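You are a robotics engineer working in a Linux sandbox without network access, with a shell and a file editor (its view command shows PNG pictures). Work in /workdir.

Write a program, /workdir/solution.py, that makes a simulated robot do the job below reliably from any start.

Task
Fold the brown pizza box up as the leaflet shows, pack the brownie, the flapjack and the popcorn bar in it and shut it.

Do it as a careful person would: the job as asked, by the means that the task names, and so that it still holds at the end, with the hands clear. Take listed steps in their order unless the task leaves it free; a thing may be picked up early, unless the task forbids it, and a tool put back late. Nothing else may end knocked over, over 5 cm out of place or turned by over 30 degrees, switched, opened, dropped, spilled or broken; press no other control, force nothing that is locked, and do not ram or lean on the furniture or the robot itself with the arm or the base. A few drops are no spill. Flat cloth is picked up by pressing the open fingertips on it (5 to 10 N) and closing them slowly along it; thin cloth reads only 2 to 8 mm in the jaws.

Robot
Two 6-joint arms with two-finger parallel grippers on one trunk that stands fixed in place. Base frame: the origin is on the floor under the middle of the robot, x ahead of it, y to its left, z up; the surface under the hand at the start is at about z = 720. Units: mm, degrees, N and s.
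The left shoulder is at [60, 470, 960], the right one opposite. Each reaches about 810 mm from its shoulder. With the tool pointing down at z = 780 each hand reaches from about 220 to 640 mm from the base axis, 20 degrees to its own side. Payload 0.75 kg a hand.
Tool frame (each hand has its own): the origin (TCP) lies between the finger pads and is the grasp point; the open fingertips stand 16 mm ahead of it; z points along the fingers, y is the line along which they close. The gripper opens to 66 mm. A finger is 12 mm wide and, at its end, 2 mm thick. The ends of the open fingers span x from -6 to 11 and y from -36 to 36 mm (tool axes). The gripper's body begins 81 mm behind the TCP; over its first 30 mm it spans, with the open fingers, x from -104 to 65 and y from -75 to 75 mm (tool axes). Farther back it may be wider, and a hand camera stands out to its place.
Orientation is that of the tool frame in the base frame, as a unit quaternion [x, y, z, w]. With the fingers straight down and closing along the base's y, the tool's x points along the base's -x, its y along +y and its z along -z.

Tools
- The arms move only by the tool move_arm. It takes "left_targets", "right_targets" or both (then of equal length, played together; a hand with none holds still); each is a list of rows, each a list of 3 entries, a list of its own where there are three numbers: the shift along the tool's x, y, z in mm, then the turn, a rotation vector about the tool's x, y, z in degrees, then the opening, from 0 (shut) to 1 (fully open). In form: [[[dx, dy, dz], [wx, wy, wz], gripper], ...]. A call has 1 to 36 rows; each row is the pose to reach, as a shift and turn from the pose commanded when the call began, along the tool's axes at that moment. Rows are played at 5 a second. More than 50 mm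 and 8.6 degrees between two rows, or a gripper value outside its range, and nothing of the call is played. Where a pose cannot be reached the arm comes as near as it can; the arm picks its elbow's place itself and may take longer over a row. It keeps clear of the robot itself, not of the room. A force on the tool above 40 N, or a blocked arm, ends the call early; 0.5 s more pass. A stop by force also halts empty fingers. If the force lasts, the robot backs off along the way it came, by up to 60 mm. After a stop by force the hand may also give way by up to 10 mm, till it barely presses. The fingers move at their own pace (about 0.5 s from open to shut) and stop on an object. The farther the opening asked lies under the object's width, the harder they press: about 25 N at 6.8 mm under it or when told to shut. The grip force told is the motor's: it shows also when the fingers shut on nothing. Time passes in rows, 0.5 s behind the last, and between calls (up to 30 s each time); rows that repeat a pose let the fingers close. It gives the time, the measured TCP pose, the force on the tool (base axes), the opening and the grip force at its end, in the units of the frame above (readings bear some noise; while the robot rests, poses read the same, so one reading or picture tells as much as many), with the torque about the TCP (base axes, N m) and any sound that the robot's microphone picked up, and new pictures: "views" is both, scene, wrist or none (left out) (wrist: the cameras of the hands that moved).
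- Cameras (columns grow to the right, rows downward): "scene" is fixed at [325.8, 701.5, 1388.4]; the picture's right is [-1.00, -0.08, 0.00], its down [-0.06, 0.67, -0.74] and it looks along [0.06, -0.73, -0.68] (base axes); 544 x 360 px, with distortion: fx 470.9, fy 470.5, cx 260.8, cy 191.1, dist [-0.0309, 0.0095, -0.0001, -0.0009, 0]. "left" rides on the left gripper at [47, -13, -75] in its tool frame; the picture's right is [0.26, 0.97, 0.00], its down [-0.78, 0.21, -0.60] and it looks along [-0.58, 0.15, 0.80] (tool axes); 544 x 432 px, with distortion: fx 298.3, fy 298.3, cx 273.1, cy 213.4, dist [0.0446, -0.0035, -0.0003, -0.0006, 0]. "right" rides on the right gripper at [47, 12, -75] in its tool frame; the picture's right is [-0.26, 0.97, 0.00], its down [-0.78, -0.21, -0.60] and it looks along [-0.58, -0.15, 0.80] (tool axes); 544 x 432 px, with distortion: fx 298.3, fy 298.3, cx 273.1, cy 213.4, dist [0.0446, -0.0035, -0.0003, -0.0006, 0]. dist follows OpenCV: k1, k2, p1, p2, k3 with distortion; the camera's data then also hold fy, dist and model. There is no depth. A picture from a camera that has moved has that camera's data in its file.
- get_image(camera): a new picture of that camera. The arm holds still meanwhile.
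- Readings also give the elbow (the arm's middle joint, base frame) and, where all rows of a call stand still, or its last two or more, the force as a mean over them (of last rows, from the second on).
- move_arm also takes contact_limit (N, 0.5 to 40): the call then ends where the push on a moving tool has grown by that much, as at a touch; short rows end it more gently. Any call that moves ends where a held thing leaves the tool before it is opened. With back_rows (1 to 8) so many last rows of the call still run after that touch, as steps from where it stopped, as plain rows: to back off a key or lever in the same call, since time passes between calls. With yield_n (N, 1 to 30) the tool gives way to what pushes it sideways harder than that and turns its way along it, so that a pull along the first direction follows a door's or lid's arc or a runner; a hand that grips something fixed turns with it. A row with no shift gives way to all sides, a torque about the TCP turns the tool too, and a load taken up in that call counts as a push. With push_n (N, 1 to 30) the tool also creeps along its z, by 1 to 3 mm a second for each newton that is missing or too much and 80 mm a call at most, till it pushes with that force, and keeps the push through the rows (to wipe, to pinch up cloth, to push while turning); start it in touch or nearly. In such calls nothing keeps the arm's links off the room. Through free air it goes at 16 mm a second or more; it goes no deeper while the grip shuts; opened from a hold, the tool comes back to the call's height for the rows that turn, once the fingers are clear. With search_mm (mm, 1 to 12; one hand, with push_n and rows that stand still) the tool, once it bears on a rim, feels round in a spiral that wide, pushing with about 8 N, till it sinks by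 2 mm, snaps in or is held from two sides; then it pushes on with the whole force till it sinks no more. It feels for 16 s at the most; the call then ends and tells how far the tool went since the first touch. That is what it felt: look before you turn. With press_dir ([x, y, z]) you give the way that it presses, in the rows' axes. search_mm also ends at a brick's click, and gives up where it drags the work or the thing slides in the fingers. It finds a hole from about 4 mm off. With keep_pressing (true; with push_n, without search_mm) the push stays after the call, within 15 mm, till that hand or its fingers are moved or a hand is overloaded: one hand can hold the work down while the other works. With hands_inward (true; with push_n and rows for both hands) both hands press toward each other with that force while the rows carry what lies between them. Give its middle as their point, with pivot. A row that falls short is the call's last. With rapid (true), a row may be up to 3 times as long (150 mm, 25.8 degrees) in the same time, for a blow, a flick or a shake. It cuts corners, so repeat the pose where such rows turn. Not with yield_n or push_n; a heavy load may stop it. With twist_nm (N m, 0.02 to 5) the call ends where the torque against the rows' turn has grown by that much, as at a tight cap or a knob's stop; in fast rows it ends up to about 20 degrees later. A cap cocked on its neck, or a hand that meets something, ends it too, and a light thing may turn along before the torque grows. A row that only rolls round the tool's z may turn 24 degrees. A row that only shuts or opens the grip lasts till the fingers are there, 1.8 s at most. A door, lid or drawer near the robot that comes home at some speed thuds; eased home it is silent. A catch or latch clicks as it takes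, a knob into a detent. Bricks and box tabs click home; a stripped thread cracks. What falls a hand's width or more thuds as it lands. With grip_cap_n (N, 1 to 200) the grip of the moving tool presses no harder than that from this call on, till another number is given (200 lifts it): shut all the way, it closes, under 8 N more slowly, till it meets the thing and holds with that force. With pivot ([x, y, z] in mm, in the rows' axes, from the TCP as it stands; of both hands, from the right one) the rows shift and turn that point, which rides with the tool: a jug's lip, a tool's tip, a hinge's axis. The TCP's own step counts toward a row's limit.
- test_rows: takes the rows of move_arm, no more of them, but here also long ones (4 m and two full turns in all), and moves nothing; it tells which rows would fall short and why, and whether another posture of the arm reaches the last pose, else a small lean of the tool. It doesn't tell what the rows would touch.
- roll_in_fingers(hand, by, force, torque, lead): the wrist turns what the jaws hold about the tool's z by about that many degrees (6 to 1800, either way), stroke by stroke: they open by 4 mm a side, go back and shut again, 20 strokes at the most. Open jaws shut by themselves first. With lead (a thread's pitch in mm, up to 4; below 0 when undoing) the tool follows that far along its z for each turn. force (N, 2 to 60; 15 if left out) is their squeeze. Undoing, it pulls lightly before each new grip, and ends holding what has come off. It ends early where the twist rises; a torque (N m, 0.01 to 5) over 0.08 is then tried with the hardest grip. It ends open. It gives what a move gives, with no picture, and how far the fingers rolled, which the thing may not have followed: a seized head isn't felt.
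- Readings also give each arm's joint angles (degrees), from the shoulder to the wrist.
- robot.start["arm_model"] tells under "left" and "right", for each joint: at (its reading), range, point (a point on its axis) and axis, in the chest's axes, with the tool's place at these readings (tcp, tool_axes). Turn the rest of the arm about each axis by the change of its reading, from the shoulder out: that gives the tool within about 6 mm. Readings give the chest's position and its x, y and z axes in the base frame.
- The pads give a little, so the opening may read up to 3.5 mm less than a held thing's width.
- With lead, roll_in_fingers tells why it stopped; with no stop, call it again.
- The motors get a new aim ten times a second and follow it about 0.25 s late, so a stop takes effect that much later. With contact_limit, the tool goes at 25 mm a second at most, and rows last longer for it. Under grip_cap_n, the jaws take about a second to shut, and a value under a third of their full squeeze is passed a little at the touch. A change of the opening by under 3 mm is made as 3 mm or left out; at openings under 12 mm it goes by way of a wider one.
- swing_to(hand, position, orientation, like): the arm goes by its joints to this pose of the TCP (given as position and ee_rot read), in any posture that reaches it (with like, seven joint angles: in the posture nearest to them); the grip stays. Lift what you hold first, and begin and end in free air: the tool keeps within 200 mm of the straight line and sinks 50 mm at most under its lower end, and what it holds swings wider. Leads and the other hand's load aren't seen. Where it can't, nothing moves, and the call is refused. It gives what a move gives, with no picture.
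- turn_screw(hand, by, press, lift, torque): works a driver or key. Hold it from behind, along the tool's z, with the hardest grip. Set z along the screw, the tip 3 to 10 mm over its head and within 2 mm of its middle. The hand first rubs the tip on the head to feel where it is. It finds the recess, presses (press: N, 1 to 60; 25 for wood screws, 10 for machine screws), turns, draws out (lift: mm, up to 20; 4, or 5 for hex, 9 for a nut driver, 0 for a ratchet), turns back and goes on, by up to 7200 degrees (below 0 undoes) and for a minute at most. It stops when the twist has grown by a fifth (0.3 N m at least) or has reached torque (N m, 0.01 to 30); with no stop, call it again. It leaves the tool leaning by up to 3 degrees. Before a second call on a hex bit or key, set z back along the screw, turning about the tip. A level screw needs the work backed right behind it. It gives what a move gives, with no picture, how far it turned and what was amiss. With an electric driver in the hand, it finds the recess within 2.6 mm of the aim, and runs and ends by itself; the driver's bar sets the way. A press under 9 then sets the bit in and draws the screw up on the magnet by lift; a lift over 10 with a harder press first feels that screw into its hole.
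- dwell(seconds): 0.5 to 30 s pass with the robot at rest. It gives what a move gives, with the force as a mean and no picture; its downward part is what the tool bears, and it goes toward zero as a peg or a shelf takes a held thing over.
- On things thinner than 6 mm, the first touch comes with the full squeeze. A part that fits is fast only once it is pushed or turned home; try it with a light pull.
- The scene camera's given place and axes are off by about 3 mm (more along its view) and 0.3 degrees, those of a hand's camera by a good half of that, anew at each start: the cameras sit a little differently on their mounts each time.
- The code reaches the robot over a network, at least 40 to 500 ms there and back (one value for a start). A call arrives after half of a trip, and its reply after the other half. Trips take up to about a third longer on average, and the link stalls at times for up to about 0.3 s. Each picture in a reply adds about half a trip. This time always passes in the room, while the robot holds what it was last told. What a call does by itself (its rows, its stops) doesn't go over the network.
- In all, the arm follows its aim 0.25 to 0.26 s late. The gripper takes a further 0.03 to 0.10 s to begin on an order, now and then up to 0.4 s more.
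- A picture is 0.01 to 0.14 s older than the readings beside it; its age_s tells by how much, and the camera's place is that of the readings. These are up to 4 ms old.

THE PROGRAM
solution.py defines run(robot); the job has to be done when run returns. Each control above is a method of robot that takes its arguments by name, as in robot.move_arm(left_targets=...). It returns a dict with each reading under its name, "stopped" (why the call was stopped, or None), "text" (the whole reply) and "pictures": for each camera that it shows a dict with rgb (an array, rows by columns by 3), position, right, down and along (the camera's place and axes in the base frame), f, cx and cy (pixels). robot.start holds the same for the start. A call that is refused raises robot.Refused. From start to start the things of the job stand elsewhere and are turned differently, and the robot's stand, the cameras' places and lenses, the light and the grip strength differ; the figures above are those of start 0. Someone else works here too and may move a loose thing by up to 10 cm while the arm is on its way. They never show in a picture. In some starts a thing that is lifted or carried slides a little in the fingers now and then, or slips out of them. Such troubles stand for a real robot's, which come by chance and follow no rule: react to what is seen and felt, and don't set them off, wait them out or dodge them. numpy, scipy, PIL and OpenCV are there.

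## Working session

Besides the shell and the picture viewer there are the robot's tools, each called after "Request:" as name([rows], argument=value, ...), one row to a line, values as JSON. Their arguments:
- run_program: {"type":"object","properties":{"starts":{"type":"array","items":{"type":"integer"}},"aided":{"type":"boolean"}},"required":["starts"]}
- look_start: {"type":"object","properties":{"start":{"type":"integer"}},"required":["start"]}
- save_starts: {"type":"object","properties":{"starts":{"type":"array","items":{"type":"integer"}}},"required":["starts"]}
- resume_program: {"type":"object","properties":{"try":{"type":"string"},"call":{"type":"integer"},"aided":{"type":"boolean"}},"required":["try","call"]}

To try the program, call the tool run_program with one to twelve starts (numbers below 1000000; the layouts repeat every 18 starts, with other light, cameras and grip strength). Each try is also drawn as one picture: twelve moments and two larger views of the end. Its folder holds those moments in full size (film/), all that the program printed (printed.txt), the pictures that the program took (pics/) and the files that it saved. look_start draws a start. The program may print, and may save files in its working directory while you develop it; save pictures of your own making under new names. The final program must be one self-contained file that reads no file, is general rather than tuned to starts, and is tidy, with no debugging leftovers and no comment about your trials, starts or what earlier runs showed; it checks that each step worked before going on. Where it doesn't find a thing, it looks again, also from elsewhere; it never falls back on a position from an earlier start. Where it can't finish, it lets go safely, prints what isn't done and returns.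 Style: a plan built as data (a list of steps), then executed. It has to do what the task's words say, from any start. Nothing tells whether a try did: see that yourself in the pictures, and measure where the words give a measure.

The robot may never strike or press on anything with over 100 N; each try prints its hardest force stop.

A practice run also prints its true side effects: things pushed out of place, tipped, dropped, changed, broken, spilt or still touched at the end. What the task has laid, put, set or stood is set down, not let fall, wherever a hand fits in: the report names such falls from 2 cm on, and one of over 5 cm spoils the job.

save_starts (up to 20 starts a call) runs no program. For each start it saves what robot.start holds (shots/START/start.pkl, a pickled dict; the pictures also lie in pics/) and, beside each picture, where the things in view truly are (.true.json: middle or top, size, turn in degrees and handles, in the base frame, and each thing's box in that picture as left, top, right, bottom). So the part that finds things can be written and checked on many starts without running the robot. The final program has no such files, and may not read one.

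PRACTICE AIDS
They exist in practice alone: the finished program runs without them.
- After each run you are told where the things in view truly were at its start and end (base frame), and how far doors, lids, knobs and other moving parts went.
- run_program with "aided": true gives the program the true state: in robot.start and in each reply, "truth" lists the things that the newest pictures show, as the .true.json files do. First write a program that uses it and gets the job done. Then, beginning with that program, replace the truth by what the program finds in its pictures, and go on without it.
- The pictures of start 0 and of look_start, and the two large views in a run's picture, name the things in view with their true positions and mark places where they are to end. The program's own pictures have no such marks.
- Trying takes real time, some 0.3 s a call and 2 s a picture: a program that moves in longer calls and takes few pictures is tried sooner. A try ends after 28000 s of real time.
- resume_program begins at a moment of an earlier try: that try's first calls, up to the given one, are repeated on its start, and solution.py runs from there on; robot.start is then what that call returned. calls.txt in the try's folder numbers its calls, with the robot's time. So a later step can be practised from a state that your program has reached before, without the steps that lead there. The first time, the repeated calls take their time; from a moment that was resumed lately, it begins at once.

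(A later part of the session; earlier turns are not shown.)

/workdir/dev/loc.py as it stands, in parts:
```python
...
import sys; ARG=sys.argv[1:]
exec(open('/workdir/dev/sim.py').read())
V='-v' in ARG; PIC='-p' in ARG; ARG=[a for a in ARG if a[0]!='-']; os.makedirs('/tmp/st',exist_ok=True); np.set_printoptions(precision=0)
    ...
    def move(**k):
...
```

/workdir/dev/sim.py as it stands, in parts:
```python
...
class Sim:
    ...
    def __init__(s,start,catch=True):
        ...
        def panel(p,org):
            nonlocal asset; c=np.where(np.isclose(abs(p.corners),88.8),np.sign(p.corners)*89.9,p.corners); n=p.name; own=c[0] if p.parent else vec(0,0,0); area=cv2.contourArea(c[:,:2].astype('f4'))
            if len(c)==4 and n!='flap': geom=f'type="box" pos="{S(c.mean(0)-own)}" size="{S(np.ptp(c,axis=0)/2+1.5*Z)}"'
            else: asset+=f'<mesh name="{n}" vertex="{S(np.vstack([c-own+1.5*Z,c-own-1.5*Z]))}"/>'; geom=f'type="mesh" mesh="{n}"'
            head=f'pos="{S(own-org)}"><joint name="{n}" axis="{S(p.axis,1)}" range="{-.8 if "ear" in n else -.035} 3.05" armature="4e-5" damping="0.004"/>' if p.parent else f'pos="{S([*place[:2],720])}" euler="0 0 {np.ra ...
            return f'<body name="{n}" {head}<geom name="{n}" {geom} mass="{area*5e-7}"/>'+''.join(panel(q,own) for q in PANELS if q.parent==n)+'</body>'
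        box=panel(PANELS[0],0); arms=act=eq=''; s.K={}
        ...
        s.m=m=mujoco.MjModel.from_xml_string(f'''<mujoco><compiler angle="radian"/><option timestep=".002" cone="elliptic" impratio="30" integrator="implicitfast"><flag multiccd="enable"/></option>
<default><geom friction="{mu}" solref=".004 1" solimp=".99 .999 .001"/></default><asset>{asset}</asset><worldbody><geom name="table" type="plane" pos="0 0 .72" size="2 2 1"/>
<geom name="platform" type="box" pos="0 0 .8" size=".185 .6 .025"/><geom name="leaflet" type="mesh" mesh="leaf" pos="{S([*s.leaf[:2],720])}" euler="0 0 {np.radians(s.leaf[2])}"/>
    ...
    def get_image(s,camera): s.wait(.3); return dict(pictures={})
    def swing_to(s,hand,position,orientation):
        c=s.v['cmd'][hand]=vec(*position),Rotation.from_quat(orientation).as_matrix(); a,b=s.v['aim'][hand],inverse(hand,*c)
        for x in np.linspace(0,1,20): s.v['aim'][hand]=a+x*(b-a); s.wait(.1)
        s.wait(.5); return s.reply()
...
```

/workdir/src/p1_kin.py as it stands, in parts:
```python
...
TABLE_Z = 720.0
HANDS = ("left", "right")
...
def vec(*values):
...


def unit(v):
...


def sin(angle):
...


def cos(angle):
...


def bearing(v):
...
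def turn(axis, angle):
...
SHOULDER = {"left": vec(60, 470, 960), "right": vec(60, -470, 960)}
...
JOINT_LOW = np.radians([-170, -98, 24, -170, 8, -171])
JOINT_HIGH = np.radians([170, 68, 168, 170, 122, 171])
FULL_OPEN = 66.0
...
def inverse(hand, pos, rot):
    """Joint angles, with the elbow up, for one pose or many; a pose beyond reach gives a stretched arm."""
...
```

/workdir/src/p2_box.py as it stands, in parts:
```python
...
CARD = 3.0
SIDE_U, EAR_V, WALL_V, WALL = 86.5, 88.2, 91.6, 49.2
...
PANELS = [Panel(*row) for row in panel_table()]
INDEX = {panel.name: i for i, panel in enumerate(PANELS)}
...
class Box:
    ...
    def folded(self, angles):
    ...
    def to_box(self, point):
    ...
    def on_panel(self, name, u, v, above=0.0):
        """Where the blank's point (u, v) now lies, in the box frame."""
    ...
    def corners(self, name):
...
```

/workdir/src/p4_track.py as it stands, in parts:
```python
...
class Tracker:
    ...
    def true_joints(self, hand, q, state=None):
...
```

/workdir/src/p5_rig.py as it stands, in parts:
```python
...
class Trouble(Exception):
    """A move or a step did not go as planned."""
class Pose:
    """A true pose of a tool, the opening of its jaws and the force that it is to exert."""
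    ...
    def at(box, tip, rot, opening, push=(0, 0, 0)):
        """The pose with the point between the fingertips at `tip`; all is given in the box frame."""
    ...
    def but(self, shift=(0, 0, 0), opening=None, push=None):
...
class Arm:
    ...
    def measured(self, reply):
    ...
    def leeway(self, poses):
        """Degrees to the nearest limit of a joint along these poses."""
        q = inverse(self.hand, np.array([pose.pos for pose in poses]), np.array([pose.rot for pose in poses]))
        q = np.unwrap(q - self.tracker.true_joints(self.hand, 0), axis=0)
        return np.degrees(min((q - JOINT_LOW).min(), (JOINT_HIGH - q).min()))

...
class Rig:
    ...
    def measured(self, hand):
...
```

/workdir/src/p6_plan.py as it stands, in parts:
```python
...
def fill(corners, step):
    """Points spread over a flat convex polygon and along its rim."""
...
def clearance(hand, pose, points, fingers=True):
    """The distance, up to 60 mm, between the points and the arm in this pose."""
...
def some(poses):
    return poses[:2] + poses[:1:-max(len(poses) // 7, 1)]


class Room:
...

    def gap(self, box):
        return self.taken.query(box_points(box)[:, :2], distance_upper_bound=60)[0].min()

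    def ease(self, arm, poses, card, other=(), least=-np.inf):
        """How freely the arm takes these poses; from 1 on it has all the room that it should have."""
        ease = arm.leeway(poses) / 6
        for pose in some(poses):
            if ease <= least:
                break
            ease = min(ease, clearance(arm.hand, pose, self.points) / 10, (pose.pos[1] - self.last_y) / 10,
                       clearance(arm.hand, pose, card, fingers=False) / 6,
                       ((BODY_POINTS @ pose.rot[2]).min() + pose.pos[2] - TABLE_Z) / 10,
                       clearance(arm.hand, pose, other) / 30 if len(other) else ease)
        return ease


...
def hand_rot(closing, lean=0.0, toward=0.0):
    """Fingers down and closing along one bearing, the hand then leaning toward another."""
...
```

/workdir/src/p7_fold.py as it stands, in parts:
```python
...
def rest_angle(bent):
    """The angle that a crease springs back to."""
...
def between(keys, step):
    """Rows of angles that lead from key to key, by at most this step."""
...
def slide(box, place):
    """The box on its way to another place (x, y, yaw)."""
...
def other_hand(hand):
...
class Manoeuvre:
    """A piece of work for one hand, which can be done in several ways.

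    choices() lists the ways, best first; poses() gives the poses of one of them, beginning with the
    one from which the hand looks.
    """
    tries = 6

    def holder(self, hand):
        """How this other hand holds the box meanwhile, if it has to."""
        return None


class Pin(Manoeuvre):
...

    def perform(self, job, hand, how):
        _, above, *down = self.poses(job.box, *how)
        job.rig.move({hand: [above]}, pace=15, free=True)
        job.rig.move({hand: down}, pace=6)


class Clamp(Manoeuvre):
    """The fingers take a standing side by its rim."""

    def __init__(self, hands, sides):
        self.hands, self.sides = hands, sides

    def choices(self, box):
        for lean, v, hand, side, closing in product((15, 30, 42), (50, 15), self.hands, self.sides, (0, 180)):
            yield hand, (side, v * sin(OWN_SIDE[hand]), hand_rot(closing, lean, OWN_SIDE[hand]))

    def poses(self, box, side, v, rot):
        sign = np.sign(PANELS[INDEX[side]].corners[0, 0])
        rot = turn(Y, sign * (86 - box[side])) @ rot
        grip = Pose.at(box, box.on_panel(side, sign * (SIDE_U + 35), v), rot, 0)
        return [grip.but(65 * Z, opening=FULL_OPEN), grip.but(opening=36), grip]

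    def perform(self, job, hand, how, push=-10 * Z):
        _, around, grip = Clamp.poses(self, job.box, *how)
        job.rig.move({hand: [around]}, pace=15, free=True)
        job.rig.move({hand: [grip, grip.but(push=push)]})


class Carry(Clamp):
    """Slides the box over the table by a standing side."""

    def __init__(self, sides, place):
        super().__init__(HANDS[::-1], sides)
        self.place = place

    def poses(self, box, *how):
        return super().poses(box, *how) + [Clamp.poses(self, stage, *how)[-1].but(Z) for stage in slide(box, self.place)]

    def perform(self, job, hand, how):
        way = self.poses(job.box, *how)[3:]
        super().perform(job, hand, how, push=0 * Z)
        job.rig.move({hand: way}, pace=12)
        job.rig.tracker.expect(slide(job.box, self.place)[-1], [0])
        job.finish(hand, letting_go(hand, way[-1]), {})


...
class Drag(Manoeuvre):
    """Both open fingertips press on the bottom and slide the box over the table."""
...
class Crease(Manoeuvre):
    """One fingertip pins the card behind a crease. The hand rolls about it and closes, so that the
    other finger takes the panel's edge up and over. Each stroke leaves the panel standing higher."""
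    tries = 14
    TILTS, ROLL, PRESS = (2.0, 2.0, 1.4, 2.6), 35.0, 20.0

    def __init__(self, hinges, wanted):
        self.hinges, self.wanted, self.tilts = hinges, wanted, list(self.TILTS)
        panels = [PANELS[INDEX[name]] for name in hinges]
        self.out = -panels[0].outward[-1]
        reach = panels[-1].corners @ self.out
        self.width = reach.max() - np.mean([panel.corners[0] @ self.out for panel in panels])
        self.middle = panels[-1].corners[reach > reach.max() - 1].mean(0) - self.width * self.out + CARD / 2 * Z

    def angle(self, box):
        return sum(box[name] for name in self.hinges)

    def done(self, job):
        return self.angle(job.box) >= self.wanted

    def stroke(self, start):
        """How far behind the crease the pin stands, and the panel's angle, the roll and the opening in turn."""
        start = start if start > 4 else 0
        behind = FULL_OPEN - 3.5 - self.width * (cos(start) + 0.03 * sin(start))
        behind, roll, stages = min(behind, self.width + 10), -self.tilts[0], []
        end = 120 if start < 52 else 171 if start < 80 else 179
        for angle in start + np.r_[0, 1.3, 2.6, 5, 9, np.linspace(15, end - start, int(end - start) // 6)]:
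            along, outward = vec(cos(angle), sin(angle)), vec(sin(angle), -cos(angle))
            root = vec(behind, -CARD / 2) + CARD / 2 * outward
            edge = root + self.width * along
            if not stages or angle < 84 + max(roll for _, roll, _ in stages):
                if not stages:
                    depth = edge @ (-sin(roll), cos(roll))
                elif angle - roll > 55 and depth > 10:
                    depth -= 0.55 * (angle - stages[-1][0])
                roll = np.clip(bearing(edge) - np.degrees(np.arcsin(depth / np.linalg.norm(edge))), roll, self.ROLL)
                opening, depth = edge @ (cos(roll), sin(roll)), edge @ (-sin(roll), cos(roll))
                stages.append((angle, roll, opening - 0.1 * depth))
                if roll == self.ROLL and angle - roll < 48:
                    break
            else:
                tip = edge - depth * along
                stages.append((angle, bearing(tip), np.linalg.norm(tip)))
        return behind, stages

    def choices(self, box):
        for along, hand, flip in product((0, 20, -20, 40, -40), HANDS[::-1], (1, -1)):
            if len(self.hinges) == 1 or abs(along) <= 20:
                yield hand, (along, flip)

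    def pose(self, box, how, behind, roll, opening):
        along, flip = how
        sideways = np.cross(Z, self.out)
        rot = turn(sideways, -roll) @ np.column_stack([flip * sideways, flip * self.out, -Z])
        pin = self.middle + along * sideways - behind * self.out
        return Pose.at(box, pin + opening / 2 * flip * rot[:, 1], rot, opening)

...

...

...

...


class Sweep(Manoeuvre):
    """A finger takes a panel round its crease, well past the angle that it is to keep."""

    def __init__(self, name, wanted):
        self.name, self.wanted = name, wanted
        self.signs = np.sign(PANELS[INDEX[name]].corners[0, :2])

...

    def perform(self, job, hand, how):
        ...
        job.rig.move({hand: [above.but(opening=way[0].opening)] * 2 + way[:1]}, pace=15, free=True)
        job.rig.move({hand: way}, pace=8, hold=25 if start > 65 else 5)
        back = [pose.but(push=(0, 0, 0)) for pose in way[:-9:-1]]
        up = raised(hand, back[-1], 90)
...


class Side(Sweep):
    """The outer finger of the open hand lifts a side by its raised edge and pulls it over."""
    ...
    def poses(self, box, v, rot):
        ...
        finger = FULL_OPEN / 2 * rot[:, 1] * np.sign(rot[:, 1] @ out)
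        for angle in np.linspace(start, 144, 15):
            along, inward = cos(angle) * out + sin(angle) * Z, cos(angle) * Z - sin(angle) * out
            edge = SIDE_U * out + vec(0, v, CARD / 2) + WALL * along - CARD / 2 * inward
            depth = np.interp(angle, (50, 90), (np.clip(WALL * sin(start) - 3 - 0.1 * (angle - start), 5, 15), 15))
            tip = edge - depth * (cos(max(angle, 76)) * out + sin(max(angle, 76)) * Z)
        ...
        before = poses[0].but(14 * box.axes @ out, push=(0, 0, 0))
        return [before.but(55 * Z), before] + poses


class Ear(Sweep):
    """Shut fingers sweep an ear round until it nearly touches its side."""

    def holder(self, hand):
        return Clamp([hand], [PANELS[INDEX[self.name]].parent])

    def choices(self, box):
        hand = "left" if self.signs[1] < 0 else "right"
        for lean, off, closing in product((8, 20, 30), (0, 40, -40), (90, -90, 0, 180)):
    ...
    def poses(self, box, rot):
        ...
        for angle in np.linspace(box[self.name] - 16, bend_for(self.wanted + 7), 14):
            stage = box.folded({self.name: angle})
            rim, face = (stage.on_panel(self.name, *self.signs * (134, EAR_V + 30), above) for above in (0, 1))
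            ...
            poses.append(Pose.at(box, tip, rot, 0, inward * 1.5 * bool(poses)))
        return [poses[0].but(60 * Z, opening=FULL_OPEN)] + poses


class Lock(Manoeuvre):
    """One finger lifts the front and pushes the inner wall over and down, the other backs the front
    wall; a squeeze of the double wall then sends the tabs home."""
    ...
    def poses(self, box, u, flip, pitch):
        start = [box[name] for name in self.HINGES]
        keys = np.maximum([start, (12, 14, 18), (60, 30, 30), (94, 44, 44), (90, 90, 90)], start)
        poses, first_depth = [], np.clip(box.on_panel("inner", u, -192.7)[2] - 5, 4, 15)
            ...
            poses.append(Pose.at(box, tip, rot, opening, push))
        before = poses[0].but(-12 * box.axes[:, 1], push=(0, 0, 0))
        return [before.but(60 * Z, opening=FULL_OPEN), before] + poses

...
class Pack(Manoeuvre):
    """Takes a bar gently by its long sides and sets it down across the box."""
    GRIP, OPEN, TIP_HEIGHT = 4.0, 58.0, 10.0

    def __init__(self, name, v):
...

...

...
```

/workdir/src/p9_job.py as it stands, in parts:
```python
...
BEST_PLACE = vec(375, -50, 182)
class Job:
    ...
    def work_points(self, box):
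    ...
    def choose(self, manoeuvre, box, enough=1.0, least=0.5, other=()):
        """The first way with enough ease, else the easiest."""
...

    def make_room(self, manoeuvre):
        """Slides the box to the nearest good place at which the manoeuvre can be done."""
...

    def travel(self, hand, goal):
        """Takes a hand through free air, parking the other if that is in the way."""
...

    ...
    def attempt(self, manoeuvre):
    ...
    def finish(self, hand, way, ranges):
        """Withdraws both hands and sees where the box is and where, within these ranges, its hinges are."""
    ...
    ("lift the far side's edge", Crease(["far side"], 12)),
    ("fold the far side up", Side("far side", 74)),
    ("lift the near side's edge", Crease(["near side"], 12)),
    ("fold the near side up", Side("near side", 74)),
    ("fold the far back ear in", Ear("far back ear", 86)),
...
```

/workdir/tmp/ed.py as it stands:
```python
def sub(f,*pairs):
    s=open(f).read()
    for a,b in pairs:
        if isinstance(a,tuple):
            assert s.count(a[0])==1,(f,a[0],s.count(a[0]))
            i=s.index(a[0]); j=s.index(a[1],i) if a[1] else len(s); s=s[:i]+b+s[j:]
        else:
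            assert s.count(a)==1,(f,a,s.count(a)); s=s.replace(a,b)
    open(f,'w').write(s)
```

```bash
cd /workdir; python3 - <<'E'
exec(open('tmp/ed.py').read())
sub('src/p7_fold.py',
(('    tries = 14\n','class Sweep('),'''    tries = 14
    TILTS, ROLL, PRESS, FLAT = (2.0, 2.0, 1.5, 2.6), 35.0, 20.0, 8.0

    def __init__(self, hinges, wanted):
        self.hinges, self.wanted, self.tilts = hinges, wanted, list(self.TILTS)
        first, last = (PANELS[INDEX[hinges[k]]] for k in (0, -1))
        self.out = -first.outward[-1]
        reach = (last.corners - first.corners[0]) @ self.out
        self.width = reach.max()
        self.middle = last.corners[reach > self.width - 1].mean(0) - self.width * self.out + CARD / 2 * Z

    def angle(self, box):
        return sum(box[name] for name in self.hinges)

    def done(self, job):
        return self.angle(job.box) >= self.wanted

    def stroke(self, start):
        """How far behind the crease the pin stands, and the panel's angle, the roll and the opening in turn."""
        flat, start = start < self.FLAT, start if start > 4 else 0
        behind = FULL_OPEN - (4.5 if self.width > 45 else 6) - self.width * (cos(start) + 0.03 * sin(start))
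        behind, roll, stages = min(behind, self.width + 10), -self.tilts[0], []
        end = 120 if start < 52 else 172 if start < 80 else 179
        for angle in start + np.r_[0, 0.9, 1.8, 2.7, 5.5, 9, np.linspace(13, end - start, int(end - start) // 6)]:
            along, outward = vec(cos(angle), sin(angle)), vec(sin(angle), -cos(angle))
            edge = vec(behind, -CARD / 2) + CARD / 2 * outward + self.width * along
            if not stages:
                depth = edge @ (-sin(roll), cos(roll)) if start < 45 else 14
            if not stages or angle < 84 + max(roll for _, roll, _ in stages):
                if stages and angle - roll > 55 and depth > 10:
                    depth -= 0.55 * (angle - stages[-1][0])
                roll = np.clip(bearing(edge) - np.degrees(np.arcsin(depth / np.linalg.norm(edge))), roll, self.ROLL)
                opening, depth = edge @ (cos(roll), sin(roll)), edge @ (-sin(roll), cos(roll))
                stages.append((angle, roll, opening - 0.1 * depth))
                if roll >= self.ROLL - 3 * flat and angle - roll < 47:
                    break
            else:
                tip = edge - depth * along
                stages.append((angle, bearing(tip), np.linalg.norm(tip)))
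        return behind, stages

    def choices(self, box):
        for along, hand, flip in product((0, 20, -20, 40, -40), HANDS[::-1], (1, -1)):
            if len(self.hinges) == 1 or abs(along) <= 20:
                yield hand, (along, flip)

    def pose(self, box, how, behind, roll, opening):
        along, flip = how
        sideways = np.cross(Z, self.out)
        rot = turn(sideways, -roll) @ np.column_stack([flip * sideways, flip * self.out, -Z])
        pin = self.middle + along * sideways - behind * self.out
        return Pose.at(box, pin + opening / 2 * flip * rot[:, 1], rot, opening)

    def poses(self, box, *how):
        behind, stages = self.stroke(self.angle(box))
        down = self.pose(box, how, behind, -self.tilts[0], FULL_OPEN)
        return ([down.but(Z * (35 + self.width * sin(min(self.angle(box), 90)))), down]
                + [self.pose(box, how, behind, roll, opening) for _, roll, opening in stages[4:]])

    def perform(self, job, hand, how):
        box, rig, start = job.box, job.rig, self.angle(job.box)
        behind, stages = self.stroke(start)
        down, out = self.poses(box, *how)[1], box.axes @ self.out
        self.tilts.append(self.tilts.pop(0))
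        wedging = max(unit((SHOULDER[hand] - down.pos)[:2]) @ out[:2], 0) / self.ROLL

        def pressed(angle, roll, opening, squeeze):
            """An arm that rolls away from its shoulder presses harder of itself."""
            inward = np.interp(angle, (25, 60, 140, 170), (0, 4, 5, 0)) if start >= self.FLAT else -0.12 * max(roll, 0)
            return self.pose(box, how, behind, roll, opening).but(
                0, max(opening - squeeze, 0), (11 * wedging * roll - self.PRESS) * Z - inward * out)

        rig.move({hand: [down.but(12 * Z)]}, pace=15, free=True)
        rig.move({hand: [down, down.but(push=-self.PRESS * Z)]}, pace=6, hold=1)
        squeeze = FULL_OPEN if start < self.FLAT else 12 if start < 45 else 4
        if start < 45:
            rig.move({hand: [down.but(0, opening, -self.PRESS * Z) for opening in [max(stages[0][2] - squeeze, 0)] * 2]
                      + [pressed(*stage, squeeze) for stage in stages[:4]]}, grip_cap_n=6)
        if self.FLAT <= start < 45:
            squeeze = np.clip(stages[3][2] - rig.measured(hand).opening + 3, 1, 9)
        rig.move({hand: [pressed(*stage, squeeze) for stage in stages[3 * (start < 45):]]},
                 pace=6, hold=20 * (start > 75), grip_cap_n=12)
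        width = rig.measured(hand).opening
        behind -= (stages[-1][2] - width) / 2
        back = [(roll, opening + 4) for angle, roll, opening in stages[::-2] if angle > 121] or [(stages[-1][1], width)]
        back = [self.pose(box, how, behind, *stage).but(push=8 * (wedging * stage[0] - 1) * Z)
                for stage in between(back + [(back[-1][0] - 5, FULL_OPEN)], 9)]
        rig.arms[hand].pose.opening = back[0].opening = width + 4
        most = max(start, rest_angle(stages[-1][0])) + (45 if start < self.FLAT else 20)
        job.finish(hand, back + [back[-1].but(45 * Z, push=(0, 0, 0)), down.but(110 * Z)],
                   {name: (box[name] - 6, most) for name in self.hinges})


'''),
('''        job.rig.move({hand: way}, pace=8, hold=25 if start > 65 else 5)
''','''        self.overbend(job.rig, hand, way, start)
'''),
('''        for angle in np.linspace(start, 144, 15):''','''        for angle in np.linspace(start, 147 if start < 75 else 150, 15):'''),
('''np.interp(angle, (50, 90), (np.clip(WALL * sin(start) - 3 - 0.1 * (angle - start), 5, 15), 15))''',
'''np.interp(angle, (50, 90, 147), (np.clip(WALL * sin(start) - 3 - 0.1 * (angle - start), 5, 15), 15, 11))'''),
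('''        return [before.but(55 * Z), before] + poses


class Ear''','''        return [before.but(55 * Z), before] + poses

    def overbend(self, rig, hand, way, start):
        """The ears resist the last degrees, so the finger's height is corrected, and the crease given time."""
        rig.move({hand: way}, pace=8, hold=1)
        for rows in (3, 30):
            lack = np.clip((way[-1].pos - rig.measured(hand).pos)[2], -4, 4)
            rig.move({hand: [rig.arms[hand].pose.but(1.3 * lack * Z)]}, hold=rows)


class Ear'''),
('''            stage = box.folded({self.name: angle})''','''            stage = box.folded({self.name: angle, self.side: min(box[self.side], Clamp.LEANING)})'''),
('''        return Clamp([hand], [PANELS[INDEX[self.name]].parent])''','''        return Clamp([hand], [self.side])'''),
('''        self.signs = np.sign(PANELS[INDEX[name]].corners[0, :2])''','''        self.side, self.signs = PANELS[INDEX[name]].parent, np.sign(PANELS[INDEX[name]].corners[0, :2])'''),
('''        return [poses[0].but(60 * Z, opening=FULL_OPEN)] + poses
''','''        return [poses[0].but(60 * Z, opening=FULL_OPEN)] + poses

    def overbend(self, rig, hand, way, start):
        rig.move({hand: way}, pace=8, hold=25 if start > 65 else 5)
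'''),
('''    """The fingers take a standing side by its rim."""
''','''    """The fingers take a standing side by its rim, and lean it out so that its ears clear the floor."""
    LEANING = 81.0
'''),
(('    def perform(self, job, hand, how, push=-10 * Z):','class Carry'),'''    def perform(self, job, hand, how):
        _, around, grip = self.poses(job.box, *how)
        leaning = self.poses(job.box.folded({how[0]: min(job.box[how[0]], self.LEANING)}), *how)[-1]
        job.rig.move({hand: [around]}, pace=15, free=True)
        job.rig.move({hand: [grip, grip.but(push=-10 * Z), leaning.but(push=-10 * Z)]})


'''),
('''        way = self.poses(job.box, *how)[3:]
        super().perform(job, hand, how, push=0 * Z)
''','''        _, around, *way = self.poses(job.box, *how)
        job.rig.move({hand: [around]}, pace=15, free=True)
'''),
(('        keys = np.maximum([start, (12, 14, 18)','        before = poses[0].but(-12'),'''        keys = np.maximum([start, (12, 26, 12), (58, 45, 14), (88, 45, 14), (88, 88, 22), (90, 90, 90)], start)
        poses, first_depth = [], np.clip(box.on_panel("inner", u, -192.7)[2] - 5, 4, 15)
        for angles in between(keys, 7):
            stage, slope = box.folded(dict(zip(self.HINGES, angles))), angles.sum()
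            lean = np.interp(slope, (205, 265), (28, 0))
            rot = turn(X, lean) @ hand_rot(flip, pitch)
            face = max(slope, 115 - lean)
            depth = np.interp(slope, (70, 130), (first_depth, 15))
            tip = stage.on_panel("inner", u, -192.7, -CARD / 2) - depth * vec(0, -cos(face), sin(face))
            backing = (tip[1] + WALL_V + CARD / 2) / cos(lean) + np.interp(slope, (170, 200, 232), (60, 16, 3))
            opening = min(np.interp(slope, (50, 130), (0, 60)), backing if slope > 170 else 60)
            tip -= (opening / 2 + 2 * (slope < 170)) * vec(0, cos(lean), sin(lean))
            push = np.interp(slope, (50, 150, 210, 270), (3, 3, 6, 0)) * vec(0, sin(np.clip(slope, 80, 180)), cos(slope))
            poses.append(Pose.at(box, tip, rot, opening, push))
'''),
)
sub('src/p9_job.py',('Side("far side", 74)','Side("far side", 83)'),('Side("near side", 74)','Side("near side", 83)'),
(('    def make_room(','    def travel('),'''    def leeway(self, manoeuvre, places):
        """For each place of the box, the most degrees that a way of doing it leaves to the joints' limits."""
        box, best = self.box, {}
        turns, card = np.array([turn(Z, yaw - box.yaw) for yaw in places[:, 2]]), self.work_points(box)
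        origins = np.c_[places[:, :2], np.full(len(places), TABLE_Z)]
        for hand, how in manoeuvre.choices(box):
            poses = manoeuvre.poses(box, *how)
            away, poses = poses[:manoeuvre.away], some(poses[manoeuvre.away:])
            if (not away or self.room.ease(self.rig.arms[hand], away, card) > 0.5) and all(
                    clearance(hand, pose, card, fingers=False) > 4 for pose in poses):
                leeway = self.rig.arms[hand].leeway(
                    [Pose(origins + turns @ (pose.pos - box.origin), turns @ pose.rot, 0) for pose in poses])
                best[hand] = np.maximum(leeway, best.get(hand, 0))
        for hand, holder in ((hand, manoeuvre.holder(other_hand(hand))) for hand in best):
            if holder:
                best[hand] = np.minimum(best[hand], self.leeway(holder, places))
        return np.max([np.zeros(len(places)), *best.values()], 0)

    def make_room(self, manoeuvre):
        """Slides the box to the nearest good place at which the manoeuvre can be done."""
        box, weights = self.box, (1.3, 1, 3)
        sides = [side for side in ("far side", "near side") if box[side] > 60]
        places = BEST_PLACE + np.array(list(product(range(-105, 121, 15), range(-220, 101, 20), range(-24, 25, 6))))
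        if not sides:
            places = places[places[:, 2] == BEST_PLACE[2]] + (box.yaw - BEST_PLACE[2]) * Z
        mover = Clamp(HANDS, sides) if sides else Drag(box.state[:3])
        leeway, gaps = np.minimum(self.leeway(manoeuvre, places), self.leeway(mover, places)), self.room.gaps(box, places)
        costs = (np.linalg.norm((places - BEST_PLACE) * weights, axis=1) + 12 * np.maximum(12 - leeway, 0)
                 + 0.2 * np.linalg.norm((places - box.state[:3]) * weights, axis=1) + 6 * np.maximum(25 - gaps, 0))
        costs[(leeway < 5) | (gaps < 12)] = np.inf
        least_gap = min(self.room.gaps(box, [box.state[:3]])[0] - 4, 8)
        for _ in range(40):
            place = places[costs.argmin()]
            mover = Carry(sides, place) if sides else Drag(place)
            if costs.min() == np.inf:
                break
            if (self.room.gaps(box, np.linspace(box.state[:3], place, 12)).min() > least_gap
                    and self.choose(manoeuvre, slide(box, place)[-1], 0.9, 0.9) and self.choose(mover, box)):
                return self.attempt(mover)
            costs += np.maximum(45 - np.linalg.norm((places - place) * weights, axis=1), 0)
            costs[(places == place).all(1)] = np.inf
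        raise Trouble("there is no room for it")

'''))
sub('src/p7_fold.py',('    tries = 6\n','    tries, away = 6, 0\n'),('    one from which the hand looks.\n','    one from which the hand looks. All but the first `away` of them go with the box.\n'),
('    GRIP, OPEN, TIP_HEIGHT = 4.0, 58.0, 10.0\n','    away = 2\n    GRIP, OPEN, TIP_HEIGHT = 4.0, 58.0, 10.0\n'))
sub('src/p5_rig.py',(('        q = inverse(self.hand, np.array([pose.pos','    def swing'),'''        pos, rot = np.array([pose.pos for pose in poses]), np.array([pose.rot for pose in poses])
        q = inverse(self.hand, pos.reshape(-1, 3), rot.reshape(-1, 3, 3)).reshape(*pos.shape[:-1], 6)
        q = np.unwrap(q - self.tracker.true_joints(self.hand, 0), axis=0)
        return np.degrees(np.minimum(q - JOINT_LOW, JOINT_HIGH - q).min((0, -1)))

'''))
sub('src/p6_plan.py',(('    def gap(self, box):','    def ease('),'''    def gaps(self, box, places):
        """How far the box would lie from other things in each of these places."""
        outline = np.vstack([box.corners(panel.name) for panel in PANELS])
        outline = fill(box.to_box(outline[ConvexHull(outline[:, :2]).vertices]), 20)
        points = np.array([(outline @ turn(Z, yaw).T)[:, :2] + (x, y) for x, y, yaw in places])
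        return self.taken.query(points, distance_upper_bound=30)[0].min(1)

'''),('poses[:2] + poses[:1:-max(len(poses) // 7, 1)]','poses[:2] + poses[:1:-max(len(poses) // 7, 1)][::-1]'))
sub('dev/sim.py',('mass="{area*5e-7}"/>','mass="{area*5e-7}" friction=".6"/>'),('<geom name="table" type="plane"','<geom name="table" priority="1" type="plane"'))
E
export OMP_NUM_THREADS=1; time timeout 300 python3 dev/loc.py 0,1,2,7 0 10 2>&1 | cut -c1-700
```

```text
0: 333s (44) FS=4 HIT['leaflet/far wing:0'], FS=13, FS=24, FS=77, FS=80, FS=81, -, NS=6, -, NS=15, !a move was cut short (force), !a move was cut short (force), !a move was cut short (force), FAILED 3
1: 167s (30) FS=4, FS=14, FS=25, FS=79, !a move was cut short (force), !a move was cut short (force), !a move was cut short (force), FAILED 1
2: 186s (30) FS=2, -, -, FS=12, FS=79, FS=81, -, !there is no room for it, FAILED 2
7: 187s (27) -, -, FFE=2 HIT['leaflet/far front ear:2'], - HIT['leaflet/far front ear:2'], FS=13 FFE=-0 HIT['leaflet/far front ear:1'], !a move was cut short (force), !a move was cut short (force), !a move was cut short (force), FAILED 1
real	1m12.300s
user	2m9.940s
sys	0m0.207s
```

```bash
cd /workdir && ls && wc -l src/* dev/*
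```

```text
MUJOCO_LOG.TXT
dev
pics
runs
shots
solution.py
src
start0
tmp
   117 src/p1_kin.py
   139 src/p2_box.py
   124 src/p3_view.py
   214 src/p4_track.py
    18 src/p4b_things.py
   150 src/p5_rig.py
   120 src/p6_plan.py
   452 src/p7_fold.py
   168 src/p9_job.py
    63 dev/aided.py
    16 dev/e1.py
    35 dev/e2.py
    25 dev/e3.py
    31 dev/e4.py
    27 dev/e5.py
    22 dev/e6.py
    30 dev/e7.py
    24 dev/e8.py
    61 dev/flat0.py
    54 dev/hook.py
    26 dev/kin0.py
    25 dev/lib0.py
    60 dev/lib1.py
    43 dev/loc.py
    10 dev/mk.py
    21 dev/oracle.py
   123 dev/sim.py
     4 dev/tail.py
    29 dev/x0.py
  2231 total
```

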